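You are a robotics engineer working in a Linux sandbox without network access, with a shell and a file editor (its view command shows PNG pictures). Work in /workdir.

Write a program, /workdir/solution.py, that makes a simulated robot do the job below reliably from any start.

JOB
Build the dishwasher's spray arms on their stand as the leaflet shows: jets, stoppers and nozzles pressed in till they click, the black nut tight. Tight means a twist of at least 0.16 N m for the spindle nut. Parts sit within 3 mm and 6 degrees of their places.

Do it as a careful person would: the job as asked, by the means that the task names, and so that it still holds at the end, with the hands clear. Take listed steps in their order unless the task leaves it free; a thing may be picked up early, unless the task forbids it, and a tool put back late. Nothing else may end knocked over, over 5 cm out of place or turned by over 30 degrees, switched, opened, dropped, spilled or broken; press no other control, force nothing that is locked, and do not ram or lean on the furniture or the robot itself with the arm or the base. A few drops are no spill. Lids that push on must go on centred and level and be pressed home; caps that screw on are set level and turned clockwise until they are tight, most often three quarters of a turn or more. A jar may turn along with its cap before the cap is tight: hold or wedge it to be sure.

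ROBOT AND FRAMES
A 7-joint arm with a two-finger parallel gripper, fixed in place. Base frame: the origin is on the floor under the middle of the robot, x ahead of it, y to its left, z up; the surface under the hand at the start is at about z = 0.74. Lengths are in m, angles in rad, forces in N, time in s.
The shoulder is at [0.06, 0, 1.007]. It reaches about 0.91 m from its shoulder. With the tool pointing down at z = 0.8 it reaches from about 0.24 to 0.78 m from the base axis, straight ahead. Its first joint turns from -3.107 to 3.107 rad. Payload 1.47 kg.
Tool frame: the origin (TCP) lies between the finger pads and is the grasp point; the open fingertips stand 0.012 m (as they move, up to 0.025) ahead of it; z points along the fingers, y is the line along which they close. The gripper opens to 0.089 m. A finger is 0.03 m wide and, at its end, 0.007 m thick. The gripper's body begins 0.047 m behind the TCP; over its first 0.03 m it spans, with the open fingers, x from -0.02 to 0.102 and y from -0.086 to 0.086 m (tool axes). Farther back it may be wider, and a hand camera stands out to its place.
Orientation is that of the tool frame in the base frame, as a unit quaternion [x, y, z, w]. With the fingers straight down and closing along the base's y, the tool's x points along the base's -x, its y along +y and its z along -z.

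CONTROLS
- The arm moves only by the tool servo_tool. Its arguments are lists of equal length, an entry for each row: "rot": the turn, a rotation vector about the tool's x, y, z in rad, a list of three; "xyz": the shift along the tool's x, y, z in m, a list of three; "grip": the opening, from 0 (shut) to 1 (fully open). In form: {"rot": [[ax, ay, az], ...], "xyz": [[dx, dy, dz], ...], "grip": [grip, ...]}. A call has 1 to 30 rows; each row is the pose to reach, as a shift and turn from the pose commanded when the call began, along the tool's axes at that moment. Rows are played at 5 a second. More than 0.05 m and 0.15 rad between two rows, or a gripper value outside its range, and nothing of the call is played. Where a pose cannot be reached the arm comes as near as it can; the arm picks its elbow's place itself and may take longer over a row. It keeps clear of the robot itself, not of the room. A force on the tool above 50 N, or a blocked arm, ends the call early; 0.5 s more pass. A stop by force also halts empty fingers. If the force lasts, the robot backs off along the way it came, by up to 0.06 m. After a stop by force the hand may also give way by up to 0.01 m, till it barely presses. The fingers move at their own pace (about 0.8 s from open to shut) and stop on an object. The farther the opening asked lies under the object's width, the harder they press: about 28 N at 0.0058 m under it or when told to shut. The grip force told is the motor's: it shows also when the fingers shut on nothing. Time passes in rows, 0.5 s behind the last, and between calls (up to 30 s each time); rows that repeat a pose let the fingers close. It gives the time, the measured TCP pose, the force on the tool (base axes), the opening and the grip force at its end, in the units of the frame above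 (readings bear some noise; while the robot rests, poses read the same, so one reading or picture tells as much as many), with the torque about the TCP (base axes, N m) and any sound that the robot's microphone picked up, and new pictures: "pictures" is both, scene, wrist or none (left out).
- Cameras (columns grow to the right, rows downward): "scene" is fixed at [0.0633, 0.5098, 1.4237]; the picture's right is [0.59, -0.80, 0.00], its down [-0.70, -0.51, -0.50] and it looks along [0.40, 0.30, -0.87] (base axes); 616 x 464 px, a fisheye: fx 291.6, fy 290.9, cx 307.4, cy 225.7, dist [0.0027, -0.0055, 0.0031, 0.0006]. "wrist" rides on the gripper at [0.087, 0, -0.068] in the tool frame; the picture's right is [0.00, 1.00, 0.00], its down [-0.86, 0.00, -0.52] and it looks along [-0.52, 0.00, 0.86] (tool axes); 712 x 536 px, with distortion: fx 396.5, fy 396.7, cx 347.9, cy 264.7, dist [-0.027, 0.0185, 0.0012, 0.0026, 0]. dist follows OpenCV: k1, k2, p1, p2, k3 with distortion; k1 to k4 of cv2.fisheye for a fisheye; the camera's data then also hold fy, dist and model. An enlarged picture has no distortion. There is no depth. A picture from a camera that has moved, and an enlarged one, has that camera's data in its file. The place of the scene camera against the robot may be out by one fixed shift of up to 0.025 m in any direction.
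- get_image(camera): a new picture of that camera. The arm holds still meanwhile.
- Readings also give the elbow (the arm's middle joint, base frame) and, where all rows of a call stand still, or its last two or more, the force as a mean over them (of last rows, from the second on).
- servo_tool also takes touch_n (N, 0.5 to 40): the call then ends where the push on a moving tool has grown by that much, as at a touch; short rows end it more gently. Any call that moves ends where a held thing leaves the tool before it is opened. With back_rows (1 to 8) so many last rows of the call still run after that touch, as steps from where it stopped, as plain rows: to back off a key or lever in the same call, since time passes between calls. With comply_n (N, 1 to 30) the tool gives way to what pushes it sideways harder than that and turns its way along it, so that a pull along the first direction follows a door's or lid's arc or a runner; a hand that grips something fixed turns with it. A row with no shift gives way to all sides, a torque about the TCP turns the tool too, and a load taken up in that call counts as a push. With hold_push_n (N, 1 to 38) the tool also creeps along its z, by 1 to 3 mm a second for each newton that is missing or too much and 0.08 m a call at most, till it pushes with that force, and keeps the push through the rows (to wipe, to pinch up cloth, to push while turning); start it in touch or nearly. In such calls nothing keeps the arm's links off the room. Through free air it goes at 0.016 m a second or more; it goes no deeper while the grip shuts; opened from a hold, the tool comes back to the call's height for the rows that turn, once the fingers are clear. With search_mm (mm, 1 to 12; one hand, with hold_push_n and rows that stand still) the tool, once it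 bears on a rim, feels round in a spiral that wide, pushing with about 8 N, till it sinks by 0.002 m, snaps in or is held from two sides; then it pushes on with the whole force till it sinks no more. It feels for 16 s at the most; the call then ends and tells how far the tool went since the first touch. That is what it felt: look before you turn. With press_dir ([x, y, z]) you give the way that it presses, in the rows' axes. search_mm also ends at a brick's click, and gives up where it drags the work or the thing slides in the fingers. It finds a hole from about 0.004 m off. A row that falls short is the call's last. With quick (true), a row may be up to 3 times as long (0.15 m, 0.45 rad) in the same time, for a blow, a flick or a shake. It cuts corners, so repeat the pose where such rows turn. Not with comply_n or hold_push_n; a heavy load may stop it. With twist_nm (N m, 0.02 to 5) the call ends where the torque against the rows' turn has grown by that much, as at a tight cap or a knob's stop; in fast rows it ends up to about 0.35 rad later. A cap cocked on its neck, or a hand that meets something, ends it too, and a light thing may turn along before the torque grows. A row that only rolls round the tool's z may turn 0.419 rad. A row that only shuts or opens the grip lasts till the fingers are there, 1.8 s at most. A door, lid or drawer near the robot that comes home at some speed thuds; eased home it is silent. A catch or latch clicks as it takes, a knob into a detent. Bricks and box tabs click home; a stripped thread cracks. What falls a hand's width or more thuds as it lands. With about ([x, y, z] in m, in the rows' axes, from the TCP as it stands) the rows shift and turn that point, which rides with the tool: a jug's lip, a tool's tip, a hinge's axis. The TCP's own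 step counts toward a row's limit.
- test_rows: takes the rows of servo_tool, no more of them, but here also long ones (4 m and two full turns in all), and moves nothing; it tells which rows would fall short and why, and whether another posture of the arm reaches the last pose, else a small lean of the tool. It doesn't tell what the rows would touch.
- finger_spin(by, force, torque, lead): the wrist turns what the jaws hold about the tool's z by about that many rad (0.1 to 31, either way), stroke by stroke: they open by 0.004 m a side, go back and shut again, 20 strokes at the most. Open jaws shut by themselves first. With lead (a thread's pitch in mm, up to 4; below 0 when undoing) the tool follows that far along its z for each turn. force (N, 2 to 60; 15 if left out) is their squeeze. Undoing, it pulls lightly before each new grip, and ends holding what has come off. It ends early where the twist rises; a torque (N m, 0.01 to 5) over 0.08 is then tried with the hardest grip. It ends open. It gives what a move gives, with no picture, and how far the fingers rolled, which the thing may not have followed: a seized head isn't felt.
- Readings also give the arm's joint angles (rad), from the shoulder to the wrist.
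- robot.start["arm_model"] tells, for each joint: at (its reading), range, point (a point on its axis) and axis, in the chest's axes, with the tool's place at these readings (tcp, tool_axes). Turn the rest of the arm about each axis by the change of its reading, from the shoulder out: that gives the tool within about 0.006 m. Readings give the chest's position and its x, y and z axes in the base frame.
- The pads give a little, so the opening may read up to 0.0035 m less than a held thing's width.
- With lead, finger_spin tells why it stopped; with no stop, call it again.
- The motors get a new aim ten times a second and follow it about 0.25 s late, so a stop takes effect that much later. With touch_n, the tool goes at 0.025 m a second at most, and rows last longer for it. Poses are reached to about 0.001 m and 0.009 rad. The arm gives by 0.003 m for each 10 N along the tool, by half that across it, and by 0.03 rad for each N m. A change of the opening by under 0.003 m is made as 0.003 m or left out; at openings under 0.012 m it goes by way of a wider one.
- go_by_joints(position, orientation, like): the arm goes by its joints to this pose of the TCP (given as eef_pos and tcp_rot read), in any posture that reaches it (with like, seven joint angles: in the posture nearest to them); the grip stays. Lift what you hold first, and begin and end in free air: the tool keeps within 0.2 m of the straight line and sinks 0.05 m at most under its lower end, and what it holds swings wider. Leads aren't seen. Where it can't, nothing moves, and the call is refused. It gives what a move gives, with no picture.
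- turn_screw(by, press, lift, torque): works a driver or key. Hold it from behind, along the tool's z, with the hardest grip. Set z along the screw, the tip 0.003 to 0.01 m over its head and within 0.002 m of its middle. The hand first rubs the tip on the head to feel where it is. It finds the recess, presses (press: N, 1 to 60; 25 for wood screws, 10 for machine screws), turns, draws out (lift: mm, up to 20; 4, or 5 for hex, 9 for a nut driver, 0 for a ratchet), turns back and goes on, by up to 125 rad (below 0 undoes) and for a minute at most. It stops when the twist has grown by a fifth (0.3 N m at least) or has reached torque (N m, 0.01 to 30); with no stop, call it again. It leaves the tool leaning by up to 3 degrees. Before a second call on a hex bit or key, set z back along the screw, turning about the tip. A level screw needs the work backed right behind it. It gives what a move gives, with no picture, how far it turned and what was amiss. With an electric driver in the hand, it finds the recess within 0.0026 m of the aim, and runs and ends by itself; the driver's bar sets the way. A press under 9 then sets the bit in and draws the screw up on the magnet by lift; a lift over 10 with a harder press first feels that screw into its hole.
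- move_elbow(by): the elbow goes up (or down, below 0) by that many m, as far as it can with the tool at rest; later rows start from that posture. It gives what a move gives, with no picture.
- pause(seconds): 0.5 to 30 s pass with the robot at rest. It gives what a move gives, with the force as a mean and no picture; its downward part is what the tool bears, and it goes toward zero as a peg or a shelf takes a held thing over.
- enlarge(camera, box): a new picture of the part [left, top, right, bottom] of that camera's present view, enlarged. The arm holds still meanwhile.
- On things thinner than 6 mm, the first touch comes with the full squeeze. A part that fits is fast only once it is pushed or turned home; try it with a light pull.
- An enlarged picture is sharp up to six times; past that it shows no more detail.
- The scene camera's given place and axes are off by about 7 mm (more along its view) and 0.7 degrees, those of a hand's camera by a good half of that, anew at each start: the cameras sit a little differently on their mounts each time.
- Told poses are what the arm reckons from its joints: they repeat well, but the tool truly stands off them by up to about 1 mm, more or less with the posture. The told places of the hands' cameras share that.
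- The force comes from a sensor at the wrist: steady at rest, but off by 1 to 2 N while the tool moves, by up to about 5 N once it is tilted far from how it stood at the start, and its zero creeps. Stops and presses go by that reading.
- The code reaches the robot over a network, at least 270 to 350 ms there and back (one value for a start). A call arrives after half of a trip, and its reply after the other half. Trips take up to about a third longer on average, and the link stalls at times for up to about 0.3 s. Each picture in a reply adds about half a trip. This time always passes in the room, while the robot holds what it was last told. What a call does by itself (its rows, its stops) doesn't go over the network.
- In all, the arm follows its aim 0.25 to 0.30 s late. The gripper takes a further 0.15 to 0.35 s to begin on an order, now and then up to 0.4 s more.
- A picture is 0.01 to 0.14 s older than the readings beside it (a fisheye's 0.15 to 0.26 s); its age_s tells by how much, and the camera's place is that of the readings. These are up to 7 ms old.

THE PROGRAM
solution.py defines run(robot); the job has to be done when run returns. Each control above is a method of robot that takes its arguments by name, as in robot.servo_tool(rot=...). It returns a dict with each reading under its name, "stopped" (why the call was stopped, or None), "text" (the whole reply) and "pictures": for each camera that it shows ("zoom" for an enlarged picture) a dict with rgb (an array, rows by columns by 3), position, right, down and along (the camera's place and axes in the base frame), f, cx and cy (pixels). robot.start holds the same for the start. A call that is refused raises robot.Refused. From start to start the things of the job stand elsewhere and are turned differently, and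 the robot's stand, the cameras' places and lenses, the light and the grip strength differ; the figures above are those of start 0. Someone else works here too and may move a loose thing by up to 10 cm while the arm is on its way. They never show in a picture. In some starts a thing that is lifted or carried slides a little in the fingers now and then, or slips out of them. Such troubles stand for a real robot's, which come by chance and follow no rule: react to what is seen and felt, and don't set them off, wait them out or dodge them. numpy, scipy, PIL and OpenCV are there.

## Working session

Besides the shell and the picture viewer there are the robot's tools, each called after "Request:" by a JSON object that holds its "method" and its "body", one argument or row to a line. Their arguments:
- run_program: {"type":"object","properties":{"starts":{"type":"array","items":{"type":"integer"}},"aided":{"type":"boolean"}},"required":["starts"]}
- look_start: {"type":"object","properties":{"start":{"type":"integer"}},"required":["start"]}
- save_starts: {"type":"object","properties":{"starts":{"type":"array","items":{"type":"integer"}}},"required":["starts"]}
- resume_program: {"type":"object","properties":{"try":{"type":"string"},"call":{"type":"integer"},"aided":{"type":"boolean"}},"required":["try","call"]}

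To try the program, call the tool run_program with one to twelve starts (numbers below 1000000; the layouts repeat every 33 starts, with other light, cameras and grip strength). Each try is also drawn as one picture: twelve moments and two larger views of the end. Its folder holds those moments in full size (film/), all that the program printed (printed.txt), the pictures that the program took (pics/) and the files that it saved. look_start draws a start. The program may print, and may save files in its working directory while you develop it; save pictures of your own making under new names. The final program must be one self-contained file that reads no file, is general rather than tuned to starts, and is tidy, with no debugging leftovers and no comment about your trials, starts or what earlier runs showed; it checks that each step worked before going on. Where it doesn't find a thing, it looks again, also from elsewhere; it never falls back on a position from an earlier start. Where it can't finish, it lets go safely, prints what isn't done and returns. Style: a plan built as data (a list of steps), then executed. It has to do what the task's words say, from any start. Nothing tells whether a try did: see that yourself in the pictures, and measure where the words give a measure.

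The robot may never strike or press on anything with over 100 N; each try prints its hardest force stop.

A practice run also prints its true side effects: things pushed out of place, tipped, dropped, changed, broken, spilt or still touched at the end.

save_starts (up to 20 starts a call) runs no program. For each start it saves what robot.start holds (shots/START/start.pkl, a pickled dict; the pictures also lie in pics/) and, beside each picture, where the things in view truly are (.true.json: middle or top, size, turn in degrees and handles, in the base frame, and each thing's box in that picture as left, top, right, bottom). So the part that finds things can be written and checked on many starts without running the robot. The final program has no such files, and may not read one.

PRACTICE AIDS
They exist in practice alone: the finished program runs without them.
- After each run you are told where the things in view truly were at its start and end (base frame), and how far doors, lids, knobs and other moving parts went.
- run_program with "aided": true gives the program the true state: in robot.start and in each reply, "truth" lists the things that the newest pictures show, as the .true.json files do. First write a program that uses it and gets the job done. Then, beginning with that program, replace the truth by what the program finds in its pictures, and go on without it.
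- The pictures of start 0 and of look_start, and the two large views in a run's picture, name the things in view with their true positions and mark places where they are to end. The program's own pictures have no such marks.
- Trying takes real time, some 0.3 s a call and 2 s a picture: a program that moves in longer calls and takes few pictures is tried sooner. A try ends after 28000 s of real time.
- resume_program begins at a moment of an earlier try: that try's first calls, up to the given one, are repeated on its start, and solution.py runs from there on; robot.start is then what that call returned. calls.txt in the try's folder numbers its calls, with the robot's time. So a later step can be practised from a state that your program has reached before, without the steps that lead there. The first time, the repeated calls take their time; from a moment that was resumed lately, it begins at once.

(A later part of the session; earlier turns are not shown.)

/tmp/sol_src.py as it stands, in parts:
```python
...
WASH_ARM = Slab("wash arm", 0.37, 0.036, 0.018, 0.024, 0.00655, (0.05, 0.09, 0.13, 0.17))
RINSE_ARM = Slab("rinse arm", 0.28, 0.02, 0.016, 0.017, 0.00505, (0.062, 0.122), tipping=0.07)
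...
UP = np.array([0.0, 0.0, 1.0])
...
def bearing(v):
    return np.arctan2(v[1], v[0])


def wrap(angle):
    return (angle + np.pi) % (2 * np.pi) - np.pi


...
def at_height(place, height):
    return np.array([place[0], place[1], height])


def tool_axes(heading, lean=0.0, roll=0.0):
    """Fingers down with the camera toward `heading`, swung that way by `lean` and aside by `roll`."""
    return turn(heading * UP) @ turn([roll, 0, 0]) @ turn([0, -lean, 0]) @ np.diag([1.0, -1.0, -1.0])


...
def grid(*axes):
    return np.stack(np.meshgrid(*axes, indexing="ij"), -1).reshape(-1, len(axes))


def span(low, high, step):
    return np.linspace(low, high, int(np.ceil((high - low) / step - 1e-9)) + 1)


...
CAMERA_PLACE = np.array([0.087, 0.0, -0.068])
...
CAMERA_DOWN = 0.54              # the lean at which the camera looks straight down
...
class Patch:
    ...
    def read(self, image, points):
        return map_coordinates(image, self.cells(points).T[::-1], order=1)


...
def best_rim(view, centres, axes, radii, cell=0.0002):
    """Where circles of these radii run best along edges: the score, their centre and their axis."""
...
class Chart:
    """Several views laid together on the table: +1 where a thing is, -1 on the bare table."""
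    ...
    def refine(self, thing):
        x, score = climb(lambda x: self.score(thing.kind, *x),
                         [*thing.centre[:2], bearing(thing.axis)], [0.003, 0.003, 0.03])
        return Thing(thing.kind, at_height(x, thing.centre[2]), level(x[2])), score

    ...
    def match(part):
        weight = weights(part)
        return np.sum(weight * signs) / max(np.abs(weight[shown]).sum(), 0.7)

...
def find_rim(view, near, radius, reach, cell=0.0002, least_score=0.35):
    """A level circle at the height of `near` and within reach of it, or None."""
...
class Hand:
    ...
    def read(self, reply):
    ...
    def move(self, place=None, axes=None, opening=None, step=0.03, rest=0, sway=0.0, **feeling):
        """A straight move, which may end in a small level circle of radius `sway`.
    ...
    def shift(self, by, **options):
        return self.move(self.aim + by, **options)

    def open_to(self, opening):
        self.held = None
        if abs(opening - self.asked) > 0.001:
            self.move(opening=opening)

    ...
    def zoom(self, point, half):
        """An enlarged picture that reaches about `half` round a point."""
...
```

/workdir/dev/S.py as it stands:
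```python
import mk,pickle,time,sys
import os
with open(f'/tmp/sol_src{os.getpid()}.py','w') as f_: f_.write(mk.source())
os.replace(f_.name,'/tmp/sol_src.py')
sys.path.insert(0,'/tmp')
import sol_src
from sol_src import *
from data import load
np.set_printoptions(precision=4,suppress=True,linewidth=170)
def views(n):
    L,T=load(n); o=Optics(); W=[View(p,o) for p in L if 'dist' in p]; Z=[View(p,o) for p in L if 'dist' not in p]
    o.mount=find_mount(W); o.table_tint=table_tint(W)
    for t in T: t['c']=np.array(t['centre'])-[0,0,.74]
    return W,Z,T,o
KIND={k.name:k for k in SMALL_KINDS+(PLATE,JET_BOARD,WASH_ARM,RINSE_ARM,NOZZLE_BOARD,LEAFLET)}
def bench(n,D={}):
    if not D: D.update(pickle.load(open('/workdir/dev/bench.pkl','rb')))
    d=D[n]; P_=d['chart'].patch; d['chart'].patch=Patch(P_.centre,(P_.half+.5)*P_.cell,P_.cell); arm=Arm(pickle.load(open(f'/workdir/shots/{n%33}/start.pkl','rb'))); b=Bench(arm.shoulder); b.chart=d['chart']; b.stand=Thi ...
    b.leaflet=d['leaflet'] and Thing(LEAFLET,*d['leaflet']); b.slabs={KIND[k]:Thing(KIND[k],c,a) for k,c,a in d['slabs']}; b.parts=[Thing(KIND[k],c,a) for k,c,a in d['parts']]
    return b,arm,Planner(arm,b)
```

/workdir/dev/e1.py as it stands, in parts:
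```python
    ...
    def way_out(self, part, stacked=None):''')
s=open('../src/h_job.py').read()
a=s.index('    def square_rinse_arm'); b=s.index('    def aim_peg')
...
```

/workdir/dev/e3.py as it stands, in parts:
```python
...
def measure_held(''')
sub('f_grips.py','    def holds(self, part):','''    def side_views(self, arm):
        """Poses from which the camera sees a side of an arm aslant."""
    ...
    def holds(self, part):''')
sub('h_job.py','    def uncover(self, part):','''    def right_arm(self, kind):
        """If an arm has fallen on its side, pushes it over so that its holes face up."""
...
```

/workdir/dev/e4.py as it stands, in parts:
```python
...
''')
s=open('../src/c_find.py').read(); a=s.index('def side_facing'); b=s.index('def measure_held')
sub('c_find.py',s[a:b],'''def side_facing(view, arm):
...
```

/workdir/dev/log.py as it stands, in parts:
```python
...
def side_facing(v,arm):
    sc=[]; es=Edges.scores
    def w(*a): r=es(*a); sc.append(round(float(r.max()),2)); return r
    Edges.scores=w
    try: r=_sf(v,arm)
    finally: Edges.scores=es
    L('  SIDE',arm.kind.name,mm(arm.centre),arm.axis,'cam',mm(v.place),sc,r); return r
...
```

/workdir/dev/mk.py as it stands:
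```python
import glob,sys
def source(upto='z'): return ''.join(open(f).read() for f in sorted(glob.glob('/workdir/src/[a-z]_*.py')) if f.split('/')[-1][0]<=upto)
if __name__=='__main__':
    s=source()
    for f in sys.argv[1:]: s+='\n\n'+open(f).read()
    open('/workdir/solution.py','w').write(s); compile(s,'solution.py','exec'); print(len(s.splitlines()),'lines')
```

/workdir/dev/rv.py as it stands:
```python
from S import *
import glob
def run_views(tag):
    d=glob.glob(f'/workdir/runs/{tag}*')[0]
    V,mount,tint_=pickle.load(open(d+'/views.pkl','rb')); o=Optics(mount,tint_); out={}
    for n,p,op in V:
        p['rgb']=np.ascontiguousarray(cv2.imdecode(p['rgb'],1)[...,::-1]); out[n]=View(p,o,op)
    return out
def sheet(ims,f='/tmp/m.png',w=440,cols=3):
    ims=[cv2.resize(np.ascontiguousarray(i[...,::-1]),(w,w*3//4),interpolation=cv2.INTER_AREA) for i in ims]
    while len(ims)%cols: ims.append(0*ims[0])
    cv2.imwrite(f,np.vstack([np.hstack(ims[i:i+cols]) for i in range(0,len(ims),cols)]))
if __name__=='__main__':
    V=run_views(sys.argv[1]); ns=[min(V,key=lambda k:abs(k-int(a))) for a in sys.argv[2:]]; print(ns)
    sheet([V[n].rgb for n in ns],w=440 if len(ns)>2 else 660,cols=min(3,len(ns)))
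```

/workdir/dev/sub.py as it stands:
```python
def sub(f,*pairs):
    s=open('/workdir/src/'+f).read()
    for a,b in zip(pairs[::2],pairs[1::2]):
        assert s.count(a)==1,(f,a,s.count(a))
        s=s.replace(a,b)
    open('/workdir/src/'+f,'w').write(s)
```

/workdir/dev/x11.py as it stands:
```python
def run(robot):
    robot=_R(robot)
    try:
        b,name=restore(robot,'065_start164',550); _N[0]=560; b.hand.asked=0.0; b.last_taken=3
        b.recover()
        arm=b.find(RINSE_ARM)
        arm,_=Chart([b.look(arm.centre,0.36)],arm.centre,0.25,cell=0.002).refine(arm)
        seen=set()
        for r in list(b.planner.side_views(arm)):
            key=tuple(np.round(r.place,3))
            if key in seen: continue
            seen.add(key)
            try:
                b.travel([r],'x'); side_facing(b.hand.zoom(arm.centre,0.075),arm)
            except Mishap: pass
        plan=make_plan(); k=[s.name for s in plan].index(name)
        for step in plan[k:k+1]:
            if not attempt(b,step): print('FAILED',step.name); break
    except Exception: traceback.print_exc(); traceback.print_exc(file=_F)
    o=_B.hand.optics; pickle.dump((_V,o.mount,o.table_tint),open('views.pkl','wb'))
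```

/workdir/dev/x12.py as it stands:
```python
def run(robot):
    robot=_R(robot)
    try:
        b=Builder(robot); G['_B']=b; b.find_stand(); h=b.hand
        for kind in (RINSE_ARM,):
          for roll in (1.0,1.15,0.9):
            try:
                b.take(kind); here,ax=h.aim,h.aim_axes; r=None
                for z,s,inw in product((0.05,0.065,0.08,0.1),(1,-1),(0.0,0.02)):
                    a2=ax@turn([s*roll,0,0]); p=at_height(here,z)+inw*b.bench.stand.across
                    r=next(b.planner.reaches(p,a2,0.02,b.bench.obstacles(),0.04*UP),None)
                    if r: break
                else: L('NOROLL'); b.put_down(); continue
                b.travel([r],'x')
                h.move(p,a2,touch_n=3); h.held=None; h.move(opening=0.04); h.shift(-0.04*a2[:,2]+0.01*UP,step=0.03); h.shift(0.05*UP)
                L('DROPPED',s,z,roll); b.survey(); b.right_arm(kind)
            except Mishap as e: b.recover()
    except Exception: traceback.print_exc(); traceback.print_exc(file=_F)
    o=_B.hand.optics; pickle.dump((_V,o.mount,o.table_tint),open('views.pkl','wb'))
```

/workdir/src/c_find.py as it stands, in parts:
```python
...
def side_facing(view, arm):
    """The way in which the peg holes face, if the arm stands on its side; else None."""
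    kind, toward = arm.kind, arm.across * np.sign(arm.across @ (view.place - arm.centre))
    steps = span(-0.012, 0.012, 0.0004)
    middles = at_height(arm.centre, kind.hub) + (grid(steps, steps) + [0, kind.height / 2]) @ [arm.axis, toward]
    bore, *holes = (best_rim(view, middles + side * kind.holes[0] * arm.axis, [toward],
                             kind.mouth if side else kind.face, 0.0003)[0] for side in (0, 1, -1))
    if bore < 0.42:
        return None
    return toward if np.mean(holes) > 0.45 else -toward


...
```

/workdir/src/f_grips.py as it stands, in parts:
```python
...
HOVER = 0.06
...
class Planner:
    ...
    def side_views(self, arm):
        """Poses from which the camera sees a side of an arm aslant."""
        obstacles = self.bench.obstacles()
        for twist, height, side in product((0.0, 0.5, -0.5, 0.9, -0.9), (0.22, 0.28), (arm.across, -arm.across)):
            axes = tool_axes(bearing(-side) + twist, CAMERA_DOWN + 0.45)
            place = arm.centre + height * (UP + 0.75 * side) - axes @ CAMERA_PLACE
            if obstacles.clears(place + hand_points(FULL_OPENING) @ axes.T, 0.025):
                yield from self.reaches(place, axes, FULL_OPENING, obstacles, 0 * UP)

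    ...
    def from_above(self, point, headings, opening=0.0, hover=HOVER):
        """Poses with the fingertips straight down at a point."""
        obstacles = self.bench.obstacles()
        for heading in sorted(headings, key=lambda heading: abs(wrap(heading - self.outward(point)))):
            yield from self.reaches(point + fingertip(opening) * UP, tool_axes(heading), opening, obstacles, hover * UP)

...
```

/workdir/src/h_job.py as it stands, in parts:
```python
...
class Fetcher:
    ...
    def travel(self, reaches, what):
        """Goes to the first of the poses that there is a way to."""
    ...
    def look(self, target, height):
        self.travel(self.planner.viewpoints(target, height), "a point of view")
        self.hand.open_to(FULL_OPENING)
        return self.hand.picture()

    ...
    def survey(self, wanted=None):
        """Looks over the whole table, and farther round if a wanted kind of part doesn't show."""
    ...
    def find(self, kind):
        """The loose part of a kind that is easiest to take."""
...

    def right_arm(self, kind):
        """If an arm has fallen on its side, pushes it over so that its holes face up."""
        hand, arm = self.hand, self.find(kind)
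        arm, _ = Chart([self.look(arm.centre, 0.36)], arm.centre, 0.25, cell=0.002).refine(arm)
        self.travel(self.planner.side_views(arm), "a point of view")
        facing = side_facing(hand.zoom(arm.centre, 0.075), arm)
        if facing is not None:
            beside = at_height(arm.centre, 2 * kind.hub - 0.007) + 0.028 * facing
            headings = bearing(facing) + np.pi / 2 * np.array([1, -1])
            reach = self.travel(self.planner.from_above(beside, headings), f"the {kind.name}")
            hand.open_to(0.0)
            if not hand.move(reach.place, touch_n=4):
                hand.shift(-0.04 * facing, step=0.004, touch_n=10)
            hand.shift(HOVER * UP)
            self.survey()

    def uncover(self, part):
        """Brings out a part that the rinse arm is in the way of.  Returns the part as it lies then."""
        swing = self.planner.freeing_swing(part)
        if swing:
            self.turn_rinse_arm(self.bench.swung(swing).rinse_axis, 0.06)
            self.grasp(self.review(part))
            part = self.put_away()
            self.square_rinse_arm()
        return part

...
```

```bash
cd /workdir/runs; for d in 068_*; do echo $d; grep -E "SIDE|DROP|NOROLL|MISHAP|survey|Error" $d/log.txt | cut -c1-150; done
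```

```text
068_start166
13  survey ['jet board', 'wash arm', 'rinse arm', 'nozzle board'] True 0 {'jet': 6, 'stopper': 2, 'nozzle': 4, 'spacer': 1, 'bearing ring': 2, 'spindl
41 DROPPED 1 0.05 1.0
52  survey ['jet board', 'wash arm', 'rinse arm', 'nozzle board'] True 0 {'jet': 6, 'stopper': 2, 'nozzle': 4, 'spacer': 1, 'bearing ring': 2, 'spindl
57   SIDE rinse arm [449.8  33.5   8. ] [0.0106 0.9999 0.    ] cam [281.6  38.2 233. ] [0.68, 0.49, 0.55] [-0.9999  0.0106  0.    ]
76  survey ['jet board', 'wash arm', 'rinse arm', 'nozzle board'] True 0 {'jet': 6, 'stopper': 2, 'nozzle': 4, 'spacer': 1, 'bearing ring': 2, 'spindl
85 MISHAP the part slipped out of the fingers [451.6  67.2  49.7]
97  survey ['jet board', 'wash arm', 'rinse arm', 'nozzle board'] True 0 {'jet': 6, 'stopper': 2, 'nozzle': 4, 'spacer': 1, 'bearing ring': 2, 'spindl
115 DROPPED 1 0.05 0.9
126  survey ['jet board', 'wash arm', 'rinse arm', 'nozzle board'] True 0 {'jet': 6, 'stopper': 2, 'nozzle': 4, 'spacer': 1, 'bearing ring': 2, 'spind
132   SIDE rinse arm [428.4  34.6   8. ] [0.0259 0.9997 0.    ] cam [260.2  41.4 233.4] [0.67, 0.45, 0.57] [-0.9997  0.0259  0.    ]
151  survey ['jet board', 'wash arm', 'rinse arm', 'nozzle board'] True 0 {'jet': 6, 'stopper': 2, 'nozzle': 4, 'spacer': 1, 'bearing ring': 2, 'spind
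068_start173
17  survey ['jet board', 'wash arm', 'rinse arm', 'nozzle board'] True 0 {'jet': 6, 'stopper': 2, 'nozzle': 4, 'spacer': 1, 'bearing ring': 2, 'spindl
45 DROPPED 1 0.05 1.0
56  survey ['jet board', 'wash arm', 'rinse arm', 'nozzle board'] True 0 {'jet': 6, 'stopper': 2, 'nozzle': 4, 'spacer': 1, 'bearing ring': 2, 'spindl
58 MISHAP there is no way to a point of view [284.5 272.6 256.2]
69  survey ['jet board', 'wash arm', 'rinse arm', 'nozzle board'] True 0 {'jet': 6, 'stopper': 2, 'nozzle': 4, 'spacer': 1, 'bearing ring': 2, 'spindl
86 DROPPED 1 0.05 1.15
97  survey ['jet board', 'wash arm', 'rinse arm', 'nozzle board'] True 0 {'jet': 6, 'stopper': 2, 'nozzle': 4, 'spacer': 1, 'bearing ring': 2, 'spindl
99 MISHAP there is no way to a point of view [270.6 257.  257.1]
110  survey ['jet board', 'wash arm', 'rinse arm', 'nozzle board'] True 0 {'jet': 6, 'stopper': 2, 'nozzle': 4, 'spacer': 1, 'bearing ring': 2, 'spind
130 MISHAP the fingers met something [271.9 309.9  45.2]
142  survey ['jet board', 'wash arm', 'rinse arm', 'nozzle board'] True 0 {'jet': 6, 'stopper': 2, 'nozzle': 4, 'spacer': 1, 'bearing ring': 2, 'spind
```

```bash
cd /workdir/dev; export OMP_NUM_THREADS=1; cat > t8.py <<'E'
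from rv import *
A=run_views('068_start166'); B=run_views('068_start173')
n=lambda V,a:V[min(V,key=lambda k:abs(k-a))].rgb
sheet([n(A,57),n(A,132),n(A,80),n(B,58),n(B,99),n(B,112)])
E
python3 t8.py; sed -n '/^110 /,$p' ../runs/068_start173/log.txt | cut -c1-160 | head -30
```

```text
110  survey ['jet board', 'wash arm', 'rinse arm', 'nozzle board'] True 0 {'jet': 6, 'stopper': 2, 'nozzle': 4, 'spacer': 1, 'bearing ring': 2, 'spindle nut': 1
115   rim 6.6 [298.7 287.9  16. ] [0.7 0.3 0. ]
115   refit rinse arm [298.7 287.9   8. ] [0.7 0.3 0. ] 0.0 []
116  grip rinse arm [299.4 288.3   8. ] [-0.74  0.67  0.  ] rank 0 lean 0.0 roll 0.0 shift -0.035 op 0.03 w 20.0
117     mv [274.  312.8  40.9] d [0. 0. 0.] F [-0.1 -0.2  0. ] T [ 0.06 -0.04  0.01] o 29.7 touch
120     mv [274.1 313.   40.9] d [0.  0.  0.4] F [-0.2 -0.3  1.5] T [ 0.04 -0.02  0.01] o 29.7 touch
123     mv [272.6 310.3  40.9] d [0.  0.  0.3] F [-0.3 -0.1  1. ] T [ 0.01 -0.04  0.01] o 29.7 touch
126     mv [275.3 314.   40.9] d [0.  0.  0.2] F [ 0.  -0.1  0.7] T [ 0.03 -0.02  0.01] o 29.7 touch
129     mv [271.8 309.9  40.9] d [0. 0. 0.] F [0.1 0.  0.1] T [0.03 0.01 0.01] o 29.7 touch
130 MISHAP the fingers met something [271.9 309.9  45.2]
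142  survey ['jet board', 'wash arm', 'rinse arm', 'nozzle board'] True 0 {'jet': 6, 'stopper': 2, 'nozzle': 4, 'spacer': 1, 'bearing ring': 2, 'spindle nut': 1
```

View /tmp/m.png

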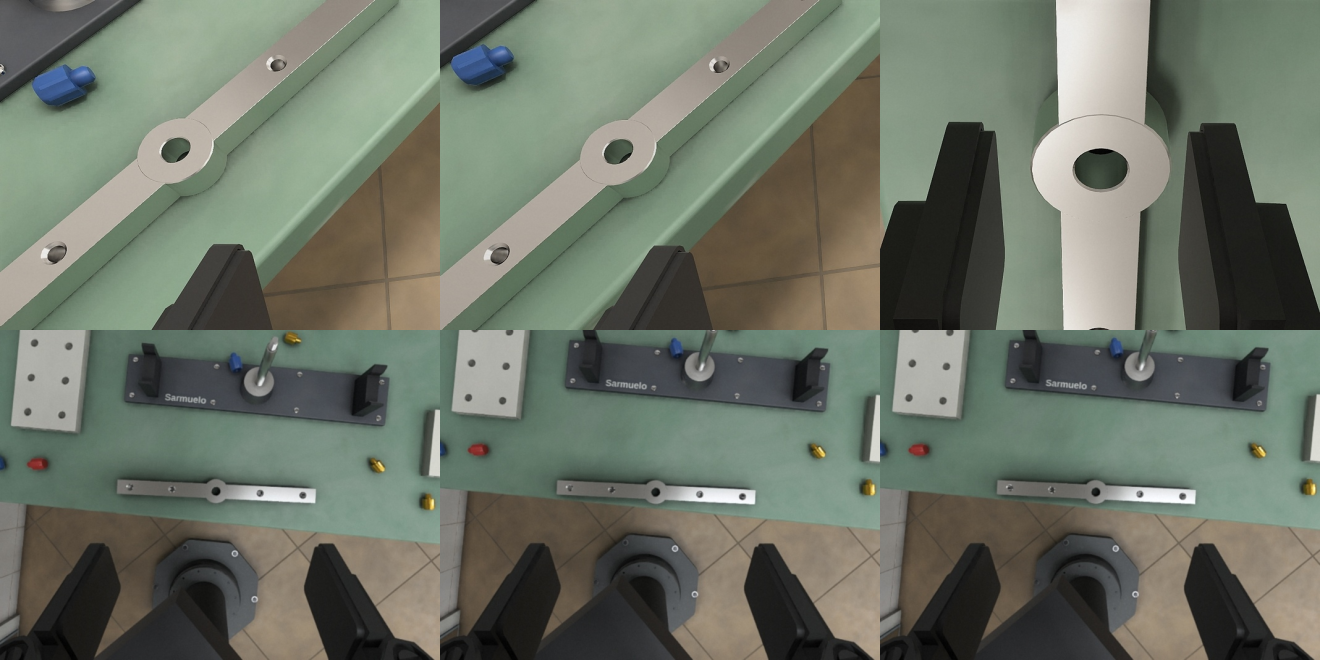

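```bash
cd /workdir/dev; export OMP_NUM_THREADS=1; cat > e5.py <<'E'
from sub import sub
sub('f_grips.py','''        for twist, height, side in product((0.0, 0.5, -0.5, 0.9, -0.9), (0.22, 0.28), (arm.across, -arm.across)):
            axes = tool_axes(bearing(-side) + twist, CAMERA_DOWN + 0.45)
            place = arm.centre + height * (UP + 0.75 * side) - axes @ CAMERA_PLACE
''','''        twists = (0.0, 0.5, -0.5, 1.0, -1.0, 1.4, -1.4)
        for twist, height, side in product(twists, (0.22, 0.28), (arm.across, -arm.across)):
            axes = tool_axes(bearing(-side) + twist, CAMERA_DOWN + 0.6 * np.cos(twist) - 0.2)
            place = arm.centre + height * (UP + 0.7 * side) - axes @ CAMERA_PLACE
''')
s=open('../src/h_job.py').read(); a=s.index('    def right_arm'); b=s.index('    def uncover')
sub('h_job.py',s[a:b],'''    def right_arm(self, kind):
        """If an arm has fallen on its side, pushes it over so that its holes face up."""
        hand, arm = self.hand, self.find(kind)
        arm, _ = Chart([self.look(arm.centre, 0.36)], arm.centre, 0.25, cell=0.002).refine(arm)
        top = at_height(arm.centre, kind.height)
        if find_rim(hand.zoom(top, 0.04), top, kind.face, 0.012, 0.0003) is not None:
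            return
        self.travel(self.planner.side_views(arm), "a point of view")
        facing = side_facing(hand.zoom(arm.centre, 0.075), arm)
        if facing is None:
            return
        beside = at_height(arm.centre, 2 * kind.hub - 0.007) + 0.028 * facing
        headings = bearing(facing) + np.array([np.pi, -np.pi]) / 2
        reach = self.travel(self.planner.from_above(beside, headings), f"the {kind.name}")
        hand.open_to(0.0)
        if not hand.move(reach.place, touch_n=4):
            hand.shift(-0.04 * facing, step=0.004, touch_n=10)
        hand.shift(HOVER * UP)
        self.survey()

''')
E
python3 e5.py; cat > t7.py <<'E'
from S import *
import collections; C=collections.Counter()
for n in range(33,66):
    b,arm,pl=bench(n); b.stacked=3; b.slabs.pop(WASH_ARM); a0=b.slabs[RINSE_ARM]
    for d in (-0.03,0,0.03):
        a=replace(a0,centre=a0.centre+d*a0.across); b.slabs[RINSE_ARM]=a
        r=next(pl.side_views(a),None)
        C[None if r is None else round(abs(wrap(2*(bearing(r.axes[:,0])-bearing(a.across))))/2,1)]+=1
print(C)
E
python3 t7.py; sed -i 's/for roll in (1.0,1.15,0.9)/for roll in (1.35,1.5,1.25,1.42)/; s/product((0.05,0.065,0.08,0.1),(1,-1),(0.0,0.02))/product((0.05,0.06,0.07,0.08,0.1),(1,-1),(0.02,0.0))/' x12.py; python3 mk.py log.py x12.py
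```

```text
Counter({np.float64(0.5): 65, np.float64(1.0): 29, np.float64(0.0): 5})
2500 lines
```

Request:
{"method": "run_program", "body": {
  "starts": [166,173],
  "aided": true
}}

```text
start 166: the program ran to its end; ended at 212 s after 122 calls; force stops 0; side effects: none; picture: runs/069_start166/film.png
truly, at the start (base frame, m): bearing ring middle [0.459, -0.397, 0.744], turned 88.0 degrees; wash arm middle [0.702, 0.05, 0.749], turned -86.0 degrees; spacer middle [0.642, -0.271, 0.753], turned 99.0 degrees; rinse arm middle [0.478, 0.034, 0.748], turned -88.0 degrees; bearing ring middle [0.527, -0.16, 0.744], turned 145.0 degrees; wash jet middle [0.53, 0.043, 0.748], turned 160.0 degrees; wash jet middle [0.618, 0.068, 0.756], turned -38.0 degrees; wash jet middle [0.532, 0.216, 0.748], turned 49.0 degrees; wash jet middle [0.837, 0.24, 0.748], turned -29.0 degrees; wash jet middle [0.558, 0.406, 0.748], turned 13.0 degrees; wash jet middle [0.813, 0.311, 0.748], turned -32.0 degrees; flush stopper middle [0.646, 0.395, 0.748], turned 162.0 degrees; flush stopper middle [0.443, 0.375, 0.748], turned 3.0 degrees; rinse nozzle middle [0.622, -0.004, 0.755], turned -47.0 degrees; rinse nozzle middle [0.538, -0.227, 0.747], turned -158.0 degrees; rinse nozzle middle [0.668, -0.386, 0.747], turned -38.0 degrees
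truly, at the end (base frame, m): bearing ring middle [0.459, -0.397, 0.744], turned 88.0 degrees; wash arm middle [0.702, 0.05, 0.749], turned -86.0 degrees; spacer middle [0.642, -0.271, 0.753], turned 99.0 degrees; rinse arm middle [0.454, 0.042, 0.748], turned -90.0 degrees; bearing ring middle [0.527, -0.16, 0.744], turned 145.0 degrees; wash jet middle [0.53, 0.043, 0.748], turned 160.0 degrees; wash jet middle [0.618, 0.068, 0.756], turned -38.0 degrees; wash jet middle [0.532, 0.216, 0.748], turned 49.0 degrees; wash jet middle [0.558, 0.406, 0.748], turned 13.0 degrees; flush stopper middle [0.646, 0.395, 0.748], turned 162.0 degrees; flush stopper middle [0.443, 0.375, 0.748], turned 3.0 degrees; rinse nozzle middle [0.622, -0.004, 0.755], turned -47.0 degrees; rinse nozzle middle [0.538, -0.227, 0.747], turned -158.0 degrees; rinse nozzle middle [0.668, -0.386, 0.747], turned -38.0 degrees; rinse nozzle middle [0.447, -0.16, 0.747], turned 151.0 degrees; spindle nut middle [0.524, -0.464, 0.75], turned 136.0 degrees

start 173: the program ran to its end; ended at 167 s after 92 calls; force stops 0; side effects: none; picture: runs/069_start173/film.png
truly, at the start (base frame, m): bearing ring middle [0.741, 0.29, 0.744], turned 1.0 degrees; wash arm middle [0.529, 0.553, 0.749], turned -43.0 degrees; spacer middle [0.832, 0.203, 0.753], turned 97.0 degrees; rinse arm middle [0.338, 0.331, 0.748], turned -44.0 degrees; bearing ring middle [0.587, 0.021, 0.744], turned -91.0 degrees; wash jet middle [0.093, 0.543, 0.748], turned 162.0 degrees; wash jet middle [0.454, 0.526, 0.748], turned 22.0 degrees; wash jet middle [0.45, 0.428, 0.756], turned -115.0 degrees; flush stopper middle [0.137, 0.501, 0.748], turned 145.0 degrees; flush stopper middle [0.372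, 0.618, 0.748], turned -120.0 degrees; rinse nozzle middle [0.516, 0.187, 0.747], turned -91.0 degrees; rinse nozzle middle [0.54, 0.099, 0.747], turned -127.0 degrees; rinse nozzle middle [0.541, 0.405, 0.747], turned 120.0 degrees; rinse nozzle middle [0.596, 0.402, 0.747], turned 152.0 degrees; spindle nut middle [0.699, -0.003, 0.75], turned 35.0 degrees; nozzle board middle [0.626, 0.131, 0.747], turned -45.0 degrees
truly, at the end (base frame, m): bearing ring middle [0.741, 0.29, 0.744], turned 1.0 degrees; wash arm middle [0.529, 0.553, 0.749], turned -43.0 degrees; spacer middle [0.832, 0.203, 0.753], turned 97.0 degrees; rinse arm middle [0.34, 0.334, 0.748], turned -44.0 degrees; wash jet middle [0.093, 0.543, 0.748], turned 162.0 degrees; wash jet middle [0.454, 0.526, 0.748], turned 22.0 degrees; wash jet middle [0.45, 0.428, 0.756], turned -115.0 degrees; flush stopper middle [0.137, 0.501, 0.748], turned 145.0 degrees; flush stopper middle [0.372, 0.618, 0.748], turned -120.0 degrees; rinse nozzle middle [0.541, 0.405, 0.747], turned 120.0 degrees; rinse nozzle middle [0.596, 0.402, 0.747], turned 152.0 degrees; jet board middle [0.247, 0.601, 0.747], turned -45.0 degrees; nozzle board middle [0.626, 0.131, 0.747], turned -45.0 degrees
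```

```bash
cd /workdir/runs; for d in 069_*; do echo $d; grep -E "SIDE|DROP|NOROLL|MISHAP|rim 6.6|Error" $d/log.txt | cut -c1-150; done
```

```text
069_start166
30   rim 6.6 [476.2  32.5  16. ] [ 1.3 -0.4  0. ]
34 NOROLL
46   rim 6.6 [476.2  32.6  16. ] [ 1.4 -0.4  0. ]
50 NOROLL
62   rim 6.6 [476.3  33.5  16. ] [ 1.4 -0.4  0. ]
73 DROPPED 1 0.06 1.25
89   rim 6.6 [445.4  34.1  16. ] [ 0.1 -0.5  0. ]
94   rim 6.6 [445.3  34.1  16. ] [ 1.8 -0.3  0. ]
107 DROPPED 1 0.08 1.42
122   rim 6.6 [452.   40.5  16. ] [-0.3  0.   0. ]
069_start173
34   rim 6.6 [337.4 331.3  16. ] [ 2. -0.  0.]
38 NOROLL
50   rim 6.6 [337.8 332.   16. ] [ 1.5 -0.   0. ]
54 NOROLL
66   rim 6.6 [338.  332.9  16. ] [1.6 0.1 0. ]
70 NOROLL
82   rim 6.6 [338.7 333.3  16. ] [1.6 0.2 0. ]
86 NOROLL
```

```bash
cd /workdir/dev; python3 mk.py log.py x11.py
```

```text
2501 lines
```

Request:
{"method": "resume_program", "body": {
  "try": "065_start164",
  "call": 560
}}

```text
start 164: the program ran to its end; ended at 1197 s after 147 calls; force stops 0; side effects: none; picture: runs/070_start164/film.png
truly, at the start (base frame, m): bearing ring middle [0.53, -0.049, 0.744], turned 172.0 degrees; wash arm middle [0.47, 0.361, 0.749], turned 130.0 degrees; spacer middle [0.832, 0.171, 0.753], turned 117.0 degrees; rinse arm middle [0.202, 0.277, 0.748], turned -47.0 degrees; bearing ring middle [0.414, 0.157, 0.744], turned 171.0 degrees; wash jet middle [0.286, 0.492, 0.748], turned -110.0 degrees; wash jet middle [0.225, 0.458, 0.748], turned -107.0 degrees; wash jet middle [0.306, 0.342, 0.756], turned 24.0 degrees; wash jet middle [0.164, 0.642, 0.748], turned -30.0 degrees; wash jet middle [0.212, 0.361, 0.748], turned -24.0 degrees; wash jet middle [0.055, 0.438, 0.748], turned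 67.0 degrees; flush stopper middle [0.334, 0.376, 0.756], turned -2.0 degrees; flush stopper middle [0.359, 0.226, 0.748], turned 151.0 degrees; rinse nozzle middle [0.386, 0.103, 0.747], turned -55.0 degrees; rinse nozzle middle [0.452, 0.053, 0.747], turned 148.0 degrees; rinse nozzle middle [0.781, 0.11, 0.747], turned -60.0 degrees
truly, at the end (base frame, m): bearing ring middle [0.53, -0.049, 0.744], turned 172.0 degrees; wash arm middle [0.381, 0.311, 0.788], turned -45.0 degrees; spacer middle [0.381, 0.311, 0.81], turned 176.0 degrees; rinse arm middle [0.213, 0.299, 0.757], turned -48.0 degrees; wash jet middle [0.29, 0.403, 0.801], turned -179.0 degrees; wash jet middle [0.473, 0.219, 0.801], turned -87.0 degrees; wash jet middle [0.445, 0.247, 0.801], turned -110.0 degrees; wash jet middle [0.318, 0.375, 0.801], turned -175.0 degrees; wash jet middle [0.346, 0.347, 0.801], turned 179.0 degrees; wash jet middle [0.417, 0.276, 0.801], turned -88.0 degrees; flush stopper middle [0.262, 0.432, 0.801], turned -174.0 degrees; flush stopper middle [0.501, 0.19, 0.801], turned -95.0 degrees; rinse nozzle middle [0.386, 0.103, 0.747], turned -55.0 degrees; rinse nozzle middle [0.452, 0.053, 0.747], turned 148.0 degrees; rinse nozzle middle [0.781, 0.11, 0.747], turned -60.0 degrees; rinse nozzle middle [0.691, 0.043, 0.747], turned 34.0 degrees
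put the rinse arm on the spindle: things have been moved
put the rinse arm on the spindle: things have been moved
put the rinse arm on the spindle: things have been moved
put the rinse arm on the spindle: things have been moved
put the rinse arm on the spindle: things have been moved
FAILED put the rinse arm on the spindle
```

```bash
cd /workdir/runs/070_start164; cat printed.txt; grep -v "    mv" log.txt | cut -c1-170 | head -40
```

```text
put the rinse arm on the spindle: things have been moved
put the rinse arm on the spindle: things have been moved
put the rinse arm on the spindle: things have been moved
put the rinse arm on the spindle: things have been moved
put the rinse arm on the spindle: things have been moved
FAILED put the rinse arm on the spindle
572  survey ['jet board', 'rinse arm', 'nozzle board'] True 0 {'jet': 0, 'stopper': 0, 'nozzle': 4, 'spacer': 0, 'bearing ring': 1, 'spindle nut': 1}
577   SIDE rinse arm [209.5 300.8   8. ] [-0.6605  0.7508  0.    ] cam [357.3 431.3 281.2] [0.74, 0.74, 0.74] [ 0.7508  0.6605 -0.    ]
582   SIDE rinse arm [209.5 300.8   8. ] [-0.6605  0.7508  0.    ] cam [323.6 404.1 221.6] [0.7, 0.77, 0.72] [ 0.7508  0.6605 -0.    ]
584   SIDE rinse arm [209.5 300.8   8. ] [-0.6605  0.7508  0.    ] cam [354.7 431.7 281.9] [0.66, 0.75, 0.73] [ 0.7508  0.6605 -0.    ]
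589   SIDE rinse arm [209.5 300.8   8. ] [-0.6605  0.7508  0.    ] cam [358.7 431.1 281.7] [0.66, 0.77, 0.73] [ 0.7508  0.6605 -0.    ]
594   SIDE rinse arm [209.5 300.8   8. ] [-0.6605  0.7508  0.    ] cam [322.4 404.6 222.4] [0.63, 0.75, 0.24] [ 0.7508  0.6605 -0.    ]
596   SIDE rinse arm [209.5 300.8   8. ] [-0.6605  0.7508  0.    ] cam [354.1 432.1 282.1] [0.66, 0.76, 0.34] [ 0.7508  0.6605 -0.    ]
601   SIDE rinse arm [209.5 300.8   8. ] [-0.6605  0.7508  0.    ] cam [360.8 428.6 282.5] [0.66, 0.79, 0.7] [ 0.7508  0.6605 -0.    ]
601 STEP put the rinse arm on the spindle 38s
606   nutrise -4.3
606   SEATED False
610   rim 6.6 [209.  301.3  16. ] [-1.1 -1.1  0. ]
612 MISHAP things have been moved [197.4 267.8 257.3]
623  survey ['jet board', 'rinse arm', 'nozzle board'] True 0 {'jet': 0, 'stopper': 0, 'nozzle': 4, 'spacer': 0, 'bearing ring': 1, 'spindle nut': 1}
627   nutrise -3.9
627   SEATED False
631   rim 6.6 [209.4 301.3  16. ] [0.9 1.5 0. ]
633 MISHAP things have been moved [197.5 267.  256.9]
644  survey ['jet board', 'rinse arm', 'nozzle board'] True 0 {'jet': 0, 'stopper': 0, 'nozzle': 4, 'spacer': 0, 'bearing ring': 1, 'spindle nut': 1}
648   nutrise -3.8
648   SEATED False
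652   rim 6.6 [209.5 300.9  16. ] [-1.5 -0.6  0. ]
654 MISHAP things have been moved [197.1 267.2 256.8]
665  survey ['jet board', 'rinse arm', 'nozzle board'] True 0 {'jet': 0, 'stopper': 0, 'nozzle': 4, 'spacer': 0, 'bearing ring': 1, 'spindle nut': 1}
669   nutrise -4.3
669   SEATED False
673   rim 6.6 [209.7 300.7  16. ] [-1.6 -0.6  0. ]
675 MISHAP things have been moved [197.3 266.9 256.9]
686  survey ['jet board', 'rinse arm', 'nozzle board'] True 0 {'jet': 0, 'stopper': 0, 'nozzle': 4, 'spacer': 0, 'bearing ring': 1, 'spindle nut': 1}
690   nutrise -3.9
690   SEATED False
694   rim 6.6 [209.1 301.3  16. ] [ 8.8 -6.9  0. ]
696 MISHAP things have been moved [197.3 266.9 257.1]
707  survey ['jet board', 'rinse arm', 'nozzle board'] True 0 {'jet': 0, 'stopper': 0, 'nozzle': 4, 'spacer': 0, 'bearing ring': 1, 'spindle nut': 1}
```

```bash
cd /workdir/dev; export OMP_NUM_THREADS=1; cat > t9.py <<'E'
from rv import *
import re
cases=[('070_start164',n,(.2094,.301)) for n in (610,631,652,673,694)]+[('069_start166',89,(.4454,.0341)),('069_start166',122,(.452,.0405))]
for tag in ('065_start165','065_start167','065_start170','065_start172'):
    for l in open(f'/workdir/runs/{tag}/log.txt'):
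        m=re.match(r'(\d+) +rim 6.6 \[ *([-\d.]+) +([-\d.]+) +1[68]\. *\]',l)
        if m: cases.append((tag,int(m[1]),(float(m[2])/1000,float(m[3])/1000),18 if ' 18.' in l[:45] else 16))
last=None; ims=[]
for tag,n,c,*h in cases:
    if tag!=last: V=run_views(tag); last=tag
    kind=WASH_ARM if h==[18] else RINSE_ARM
    top=np.array([*c,kind.height]); st_=span(-.012,.012,.00045); C=top+grid(st_,st_,[0.])
    print(tag,n,kind.name,[round(float(best_rim(V[n],C,[UP],r,0.0003)[0]),2) for r in (kind.face,(kind.face,kind.hub))])
    if len(ims)<7 and n in (610,89,122): ims.append(V[n].rgb)
sheet(ims)
E
python3 t9.py
```

```text
070_start164 610 rinse arm [0.39, 0.3]
070_start164 631 rinse arm [0.37, 0.29]
070_start164 652 rinse arm [0.37, 0.3]
070_start164 673 rinse arm [0.38, 0.3]
070_start164 694 rinse arm [0.39, 0.31]
069_start166 89 rinse arm [0.98, 0.78]
069_start166 122 rinse arm [0.95, 0.75]
065_start165 78 wash arm [0.97, 0.76]
065_start165 534 rinse arm [0.98, 0.81]
065_start167 180 wash arm [0.97, 0.75]
065_start167 593 rinse arm [0.98, 0.81]
065_start167 614 rinse arm [0.99, 0.8]
065_start170 95 wash arm [0.99, 0.83]
065_start170 494 rinse arm [0.98, 0.85]
065_start172 130 wash arm [0.98, 0.78]
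065_start172 550 rinse arm [0.98, 0.84]
```

View /tmp/m.png

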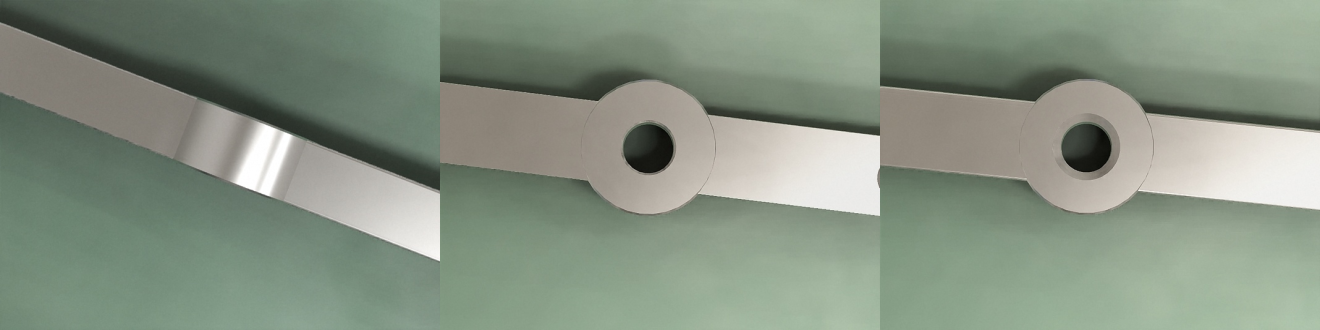

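```bash
cd /workdir/dev; export OMP_NUM_THREADS=1; cat > e6.py <<'E'
from sub import sub
sub('h_job.py','top, kind.face, 0.012, 0.0003) is not None','top, kind.face, 0.012, 0.0003, least_score=0.6) is not None')
sub('c_find.py','np.mean(holes) > 0.45','max(holes) > 0.48')
E
python3 e6.py; python3 rv.py 069_start166 88 121; python3 - <<'E'
s=open('x11.py').read()
a=s.index("        arm=b.find"); b=s.index("        plan=")
open('x11.py','w').write(s[:a]+s[b:])
E
python3 mk.py log.py x11.py
```

```text
[88, 121]
2491 lines
```

View /tmp/m.png

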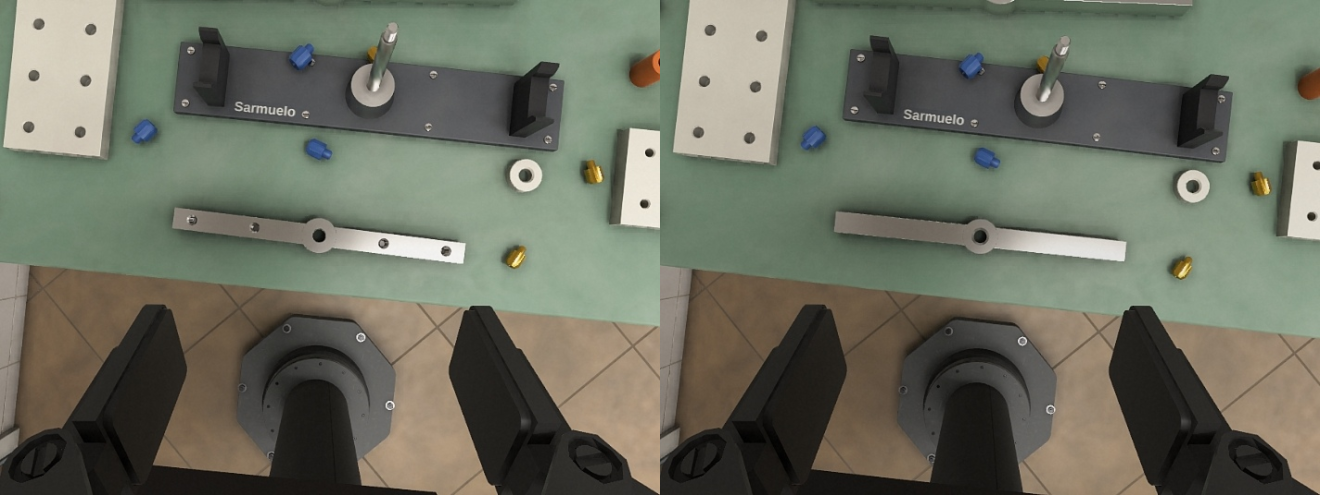

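Request:
{"method": "resume_program", "body": {
  "try": "065_start164",
  "call": 560
}}

```text
start 164: the program ran to its end; ended at 1064 s after 62 calls; force stops 0; side effects: none; picture: runs/071_start164/film.png
truly, at the start (base frame, m): bearing ring middle [0.53, -0.049, 0.744], turned 172.0 degrees; wash arm middle [0.47, 0.361, 0.749], turned 130.0 degrees; spacer middle [0.832, 0.171, 0.753], turned 117.0 degrees; rinse arm middle [0.202, 0.277, 0.748], turned -47.0 degrees; bearing ring middle [0.414, 0.157, 0.744], turned 171.0 degrees; wash jet middle [0.286, 0.492, 0.748], turned -110.0 degrees; wash jet middle [0.225, 0.458, 0.748], turned -107.0 degrees; wash jet middle [0.306, 0.342, 0.756], turned 24.0 degrees; wash jet middle [0.164, 0.642, 0.748], turned -30.0 degrees; wash jet middle [0.212, 0.361, 0.748], turned -24.0 degrees; wash jet middle [0.055, 0.438, 0.748], turned 67.0 degrees; flush stopper middle [0.334, 0.376, 0.756], turned -2.0 degrees; flush stopper middle [0.359, 0.226, 0.748], turned 151.0 degrees; rinse nozzle middle [0.386, 0.103, 0.747], turned -55.0 degrees; rinse nozzle middle [0.452, 0.053, 0.747], turned 148.0 degrees; rinse nozzle middle [0.781, 0.11, 0.747], turned -60.0 degrees
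truly, at the end (base frame, m): wash arm middle [0.381, 0.311, 0.788], turned -45.0 degrees; rinse arm middle [0.382, 0.311, 0.831], turned -135.0 degrees; wash jet middle [0.29, 0.403, 0.801], turned -179.0 degrees; wash jet middle [0.473, 0.219, 0.801], turned -87.0 degrees; wash jet middle [0.445, 0.247, 0.801], turned -110.0 degrees; wash jet middle [0.318, 0.375, 0.801], turned -175.0 degrees; wash jet middle [0.346, 0.347, 0.801], turned 179.0 degrees; wash jet middle [0.417, 0.276, 0.801], turned -88.0 degrees; flush stopper middle [0.262, 0.432, 0.801], turned -174.0 degrees; flush stopper middle [0.501, 0.19, 0.801], turned -95.0 degrees; rinse nozzle middle [0.386, 0.103, 0.747], turned -55.0 degrees; rinse nozzle middle [0.452, 0.053, 0.747], turned 148.0 degrees; leaflet middle [0.658, 0.431, 0.873], turned -49.0 degrees; jet board middle [0.177, 0.53, 0.747], turned -45.0 degrees; nozzle board middle [0.555, 0.06, 0.747], turned -45.0 degrees
```

```bash
cd /workdir/runs/071_start164; cat printed.txt; grep -v "    mv" log.txt | cut -c1-170 | head -40
```

```text
572  survey ['jet board', 'rinse arm', 'nozzle board'] True 0 {'jet': 0, 'stopper': 0, 'nozzle': 4, 'spacer': 0, 'bearing ring': 1, 'spindle nut': 1}
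572 STEP put the rinse arm on the spindle 13s
576   nutrise -3.9
576   SEATED False
580   rim 6.6 [209.1 301.2  16. ] None
583   SIDE rinse arm [209.1 301.2   8. ] [-0.6606  0.7508  0.    ] cam [355.9 431.3 281.5] [0.72, 0.77, 0.73] [ 0.7508  0.6606 -0.    ]
600  survey ['jet board', 'rinse arm', 'nozzle board'] True 0 {'jet': 0, 'stopper': 0, 'nozzle': 4, 'spacer': 0, 'bearing ring': 1, 'spindle nut': 1}
605   rim 6.6 [191. 282.  16.] [ 2.2 -2.   0. ]
605   refit rinse arm [191. 282.   8.] [ 2.2 -2.   0. ] 0.0 []
606  grip rinse arm [193.2 280.    8. ] [-0.64  0.77  0.  ] rank 0 lean 0.0 roll 0.0 shift -0.035 op 0.03 w 20.0
613   held 6.6 [-35.    0.   10.6] [-4.2  0.1  4.4] [-0.005  0.003 -0.   ]
618   GIVEWAY True
619   lower True -1.6
```

```bash
cd /workdir/dev; python3 mk.py log.py; rm -rf ../src_065; cp -r ../src ../src_072; df -h /workdir | tail -1
```

```text
2479 lines
/dev/vda        252G   14G   68G  18% /
```

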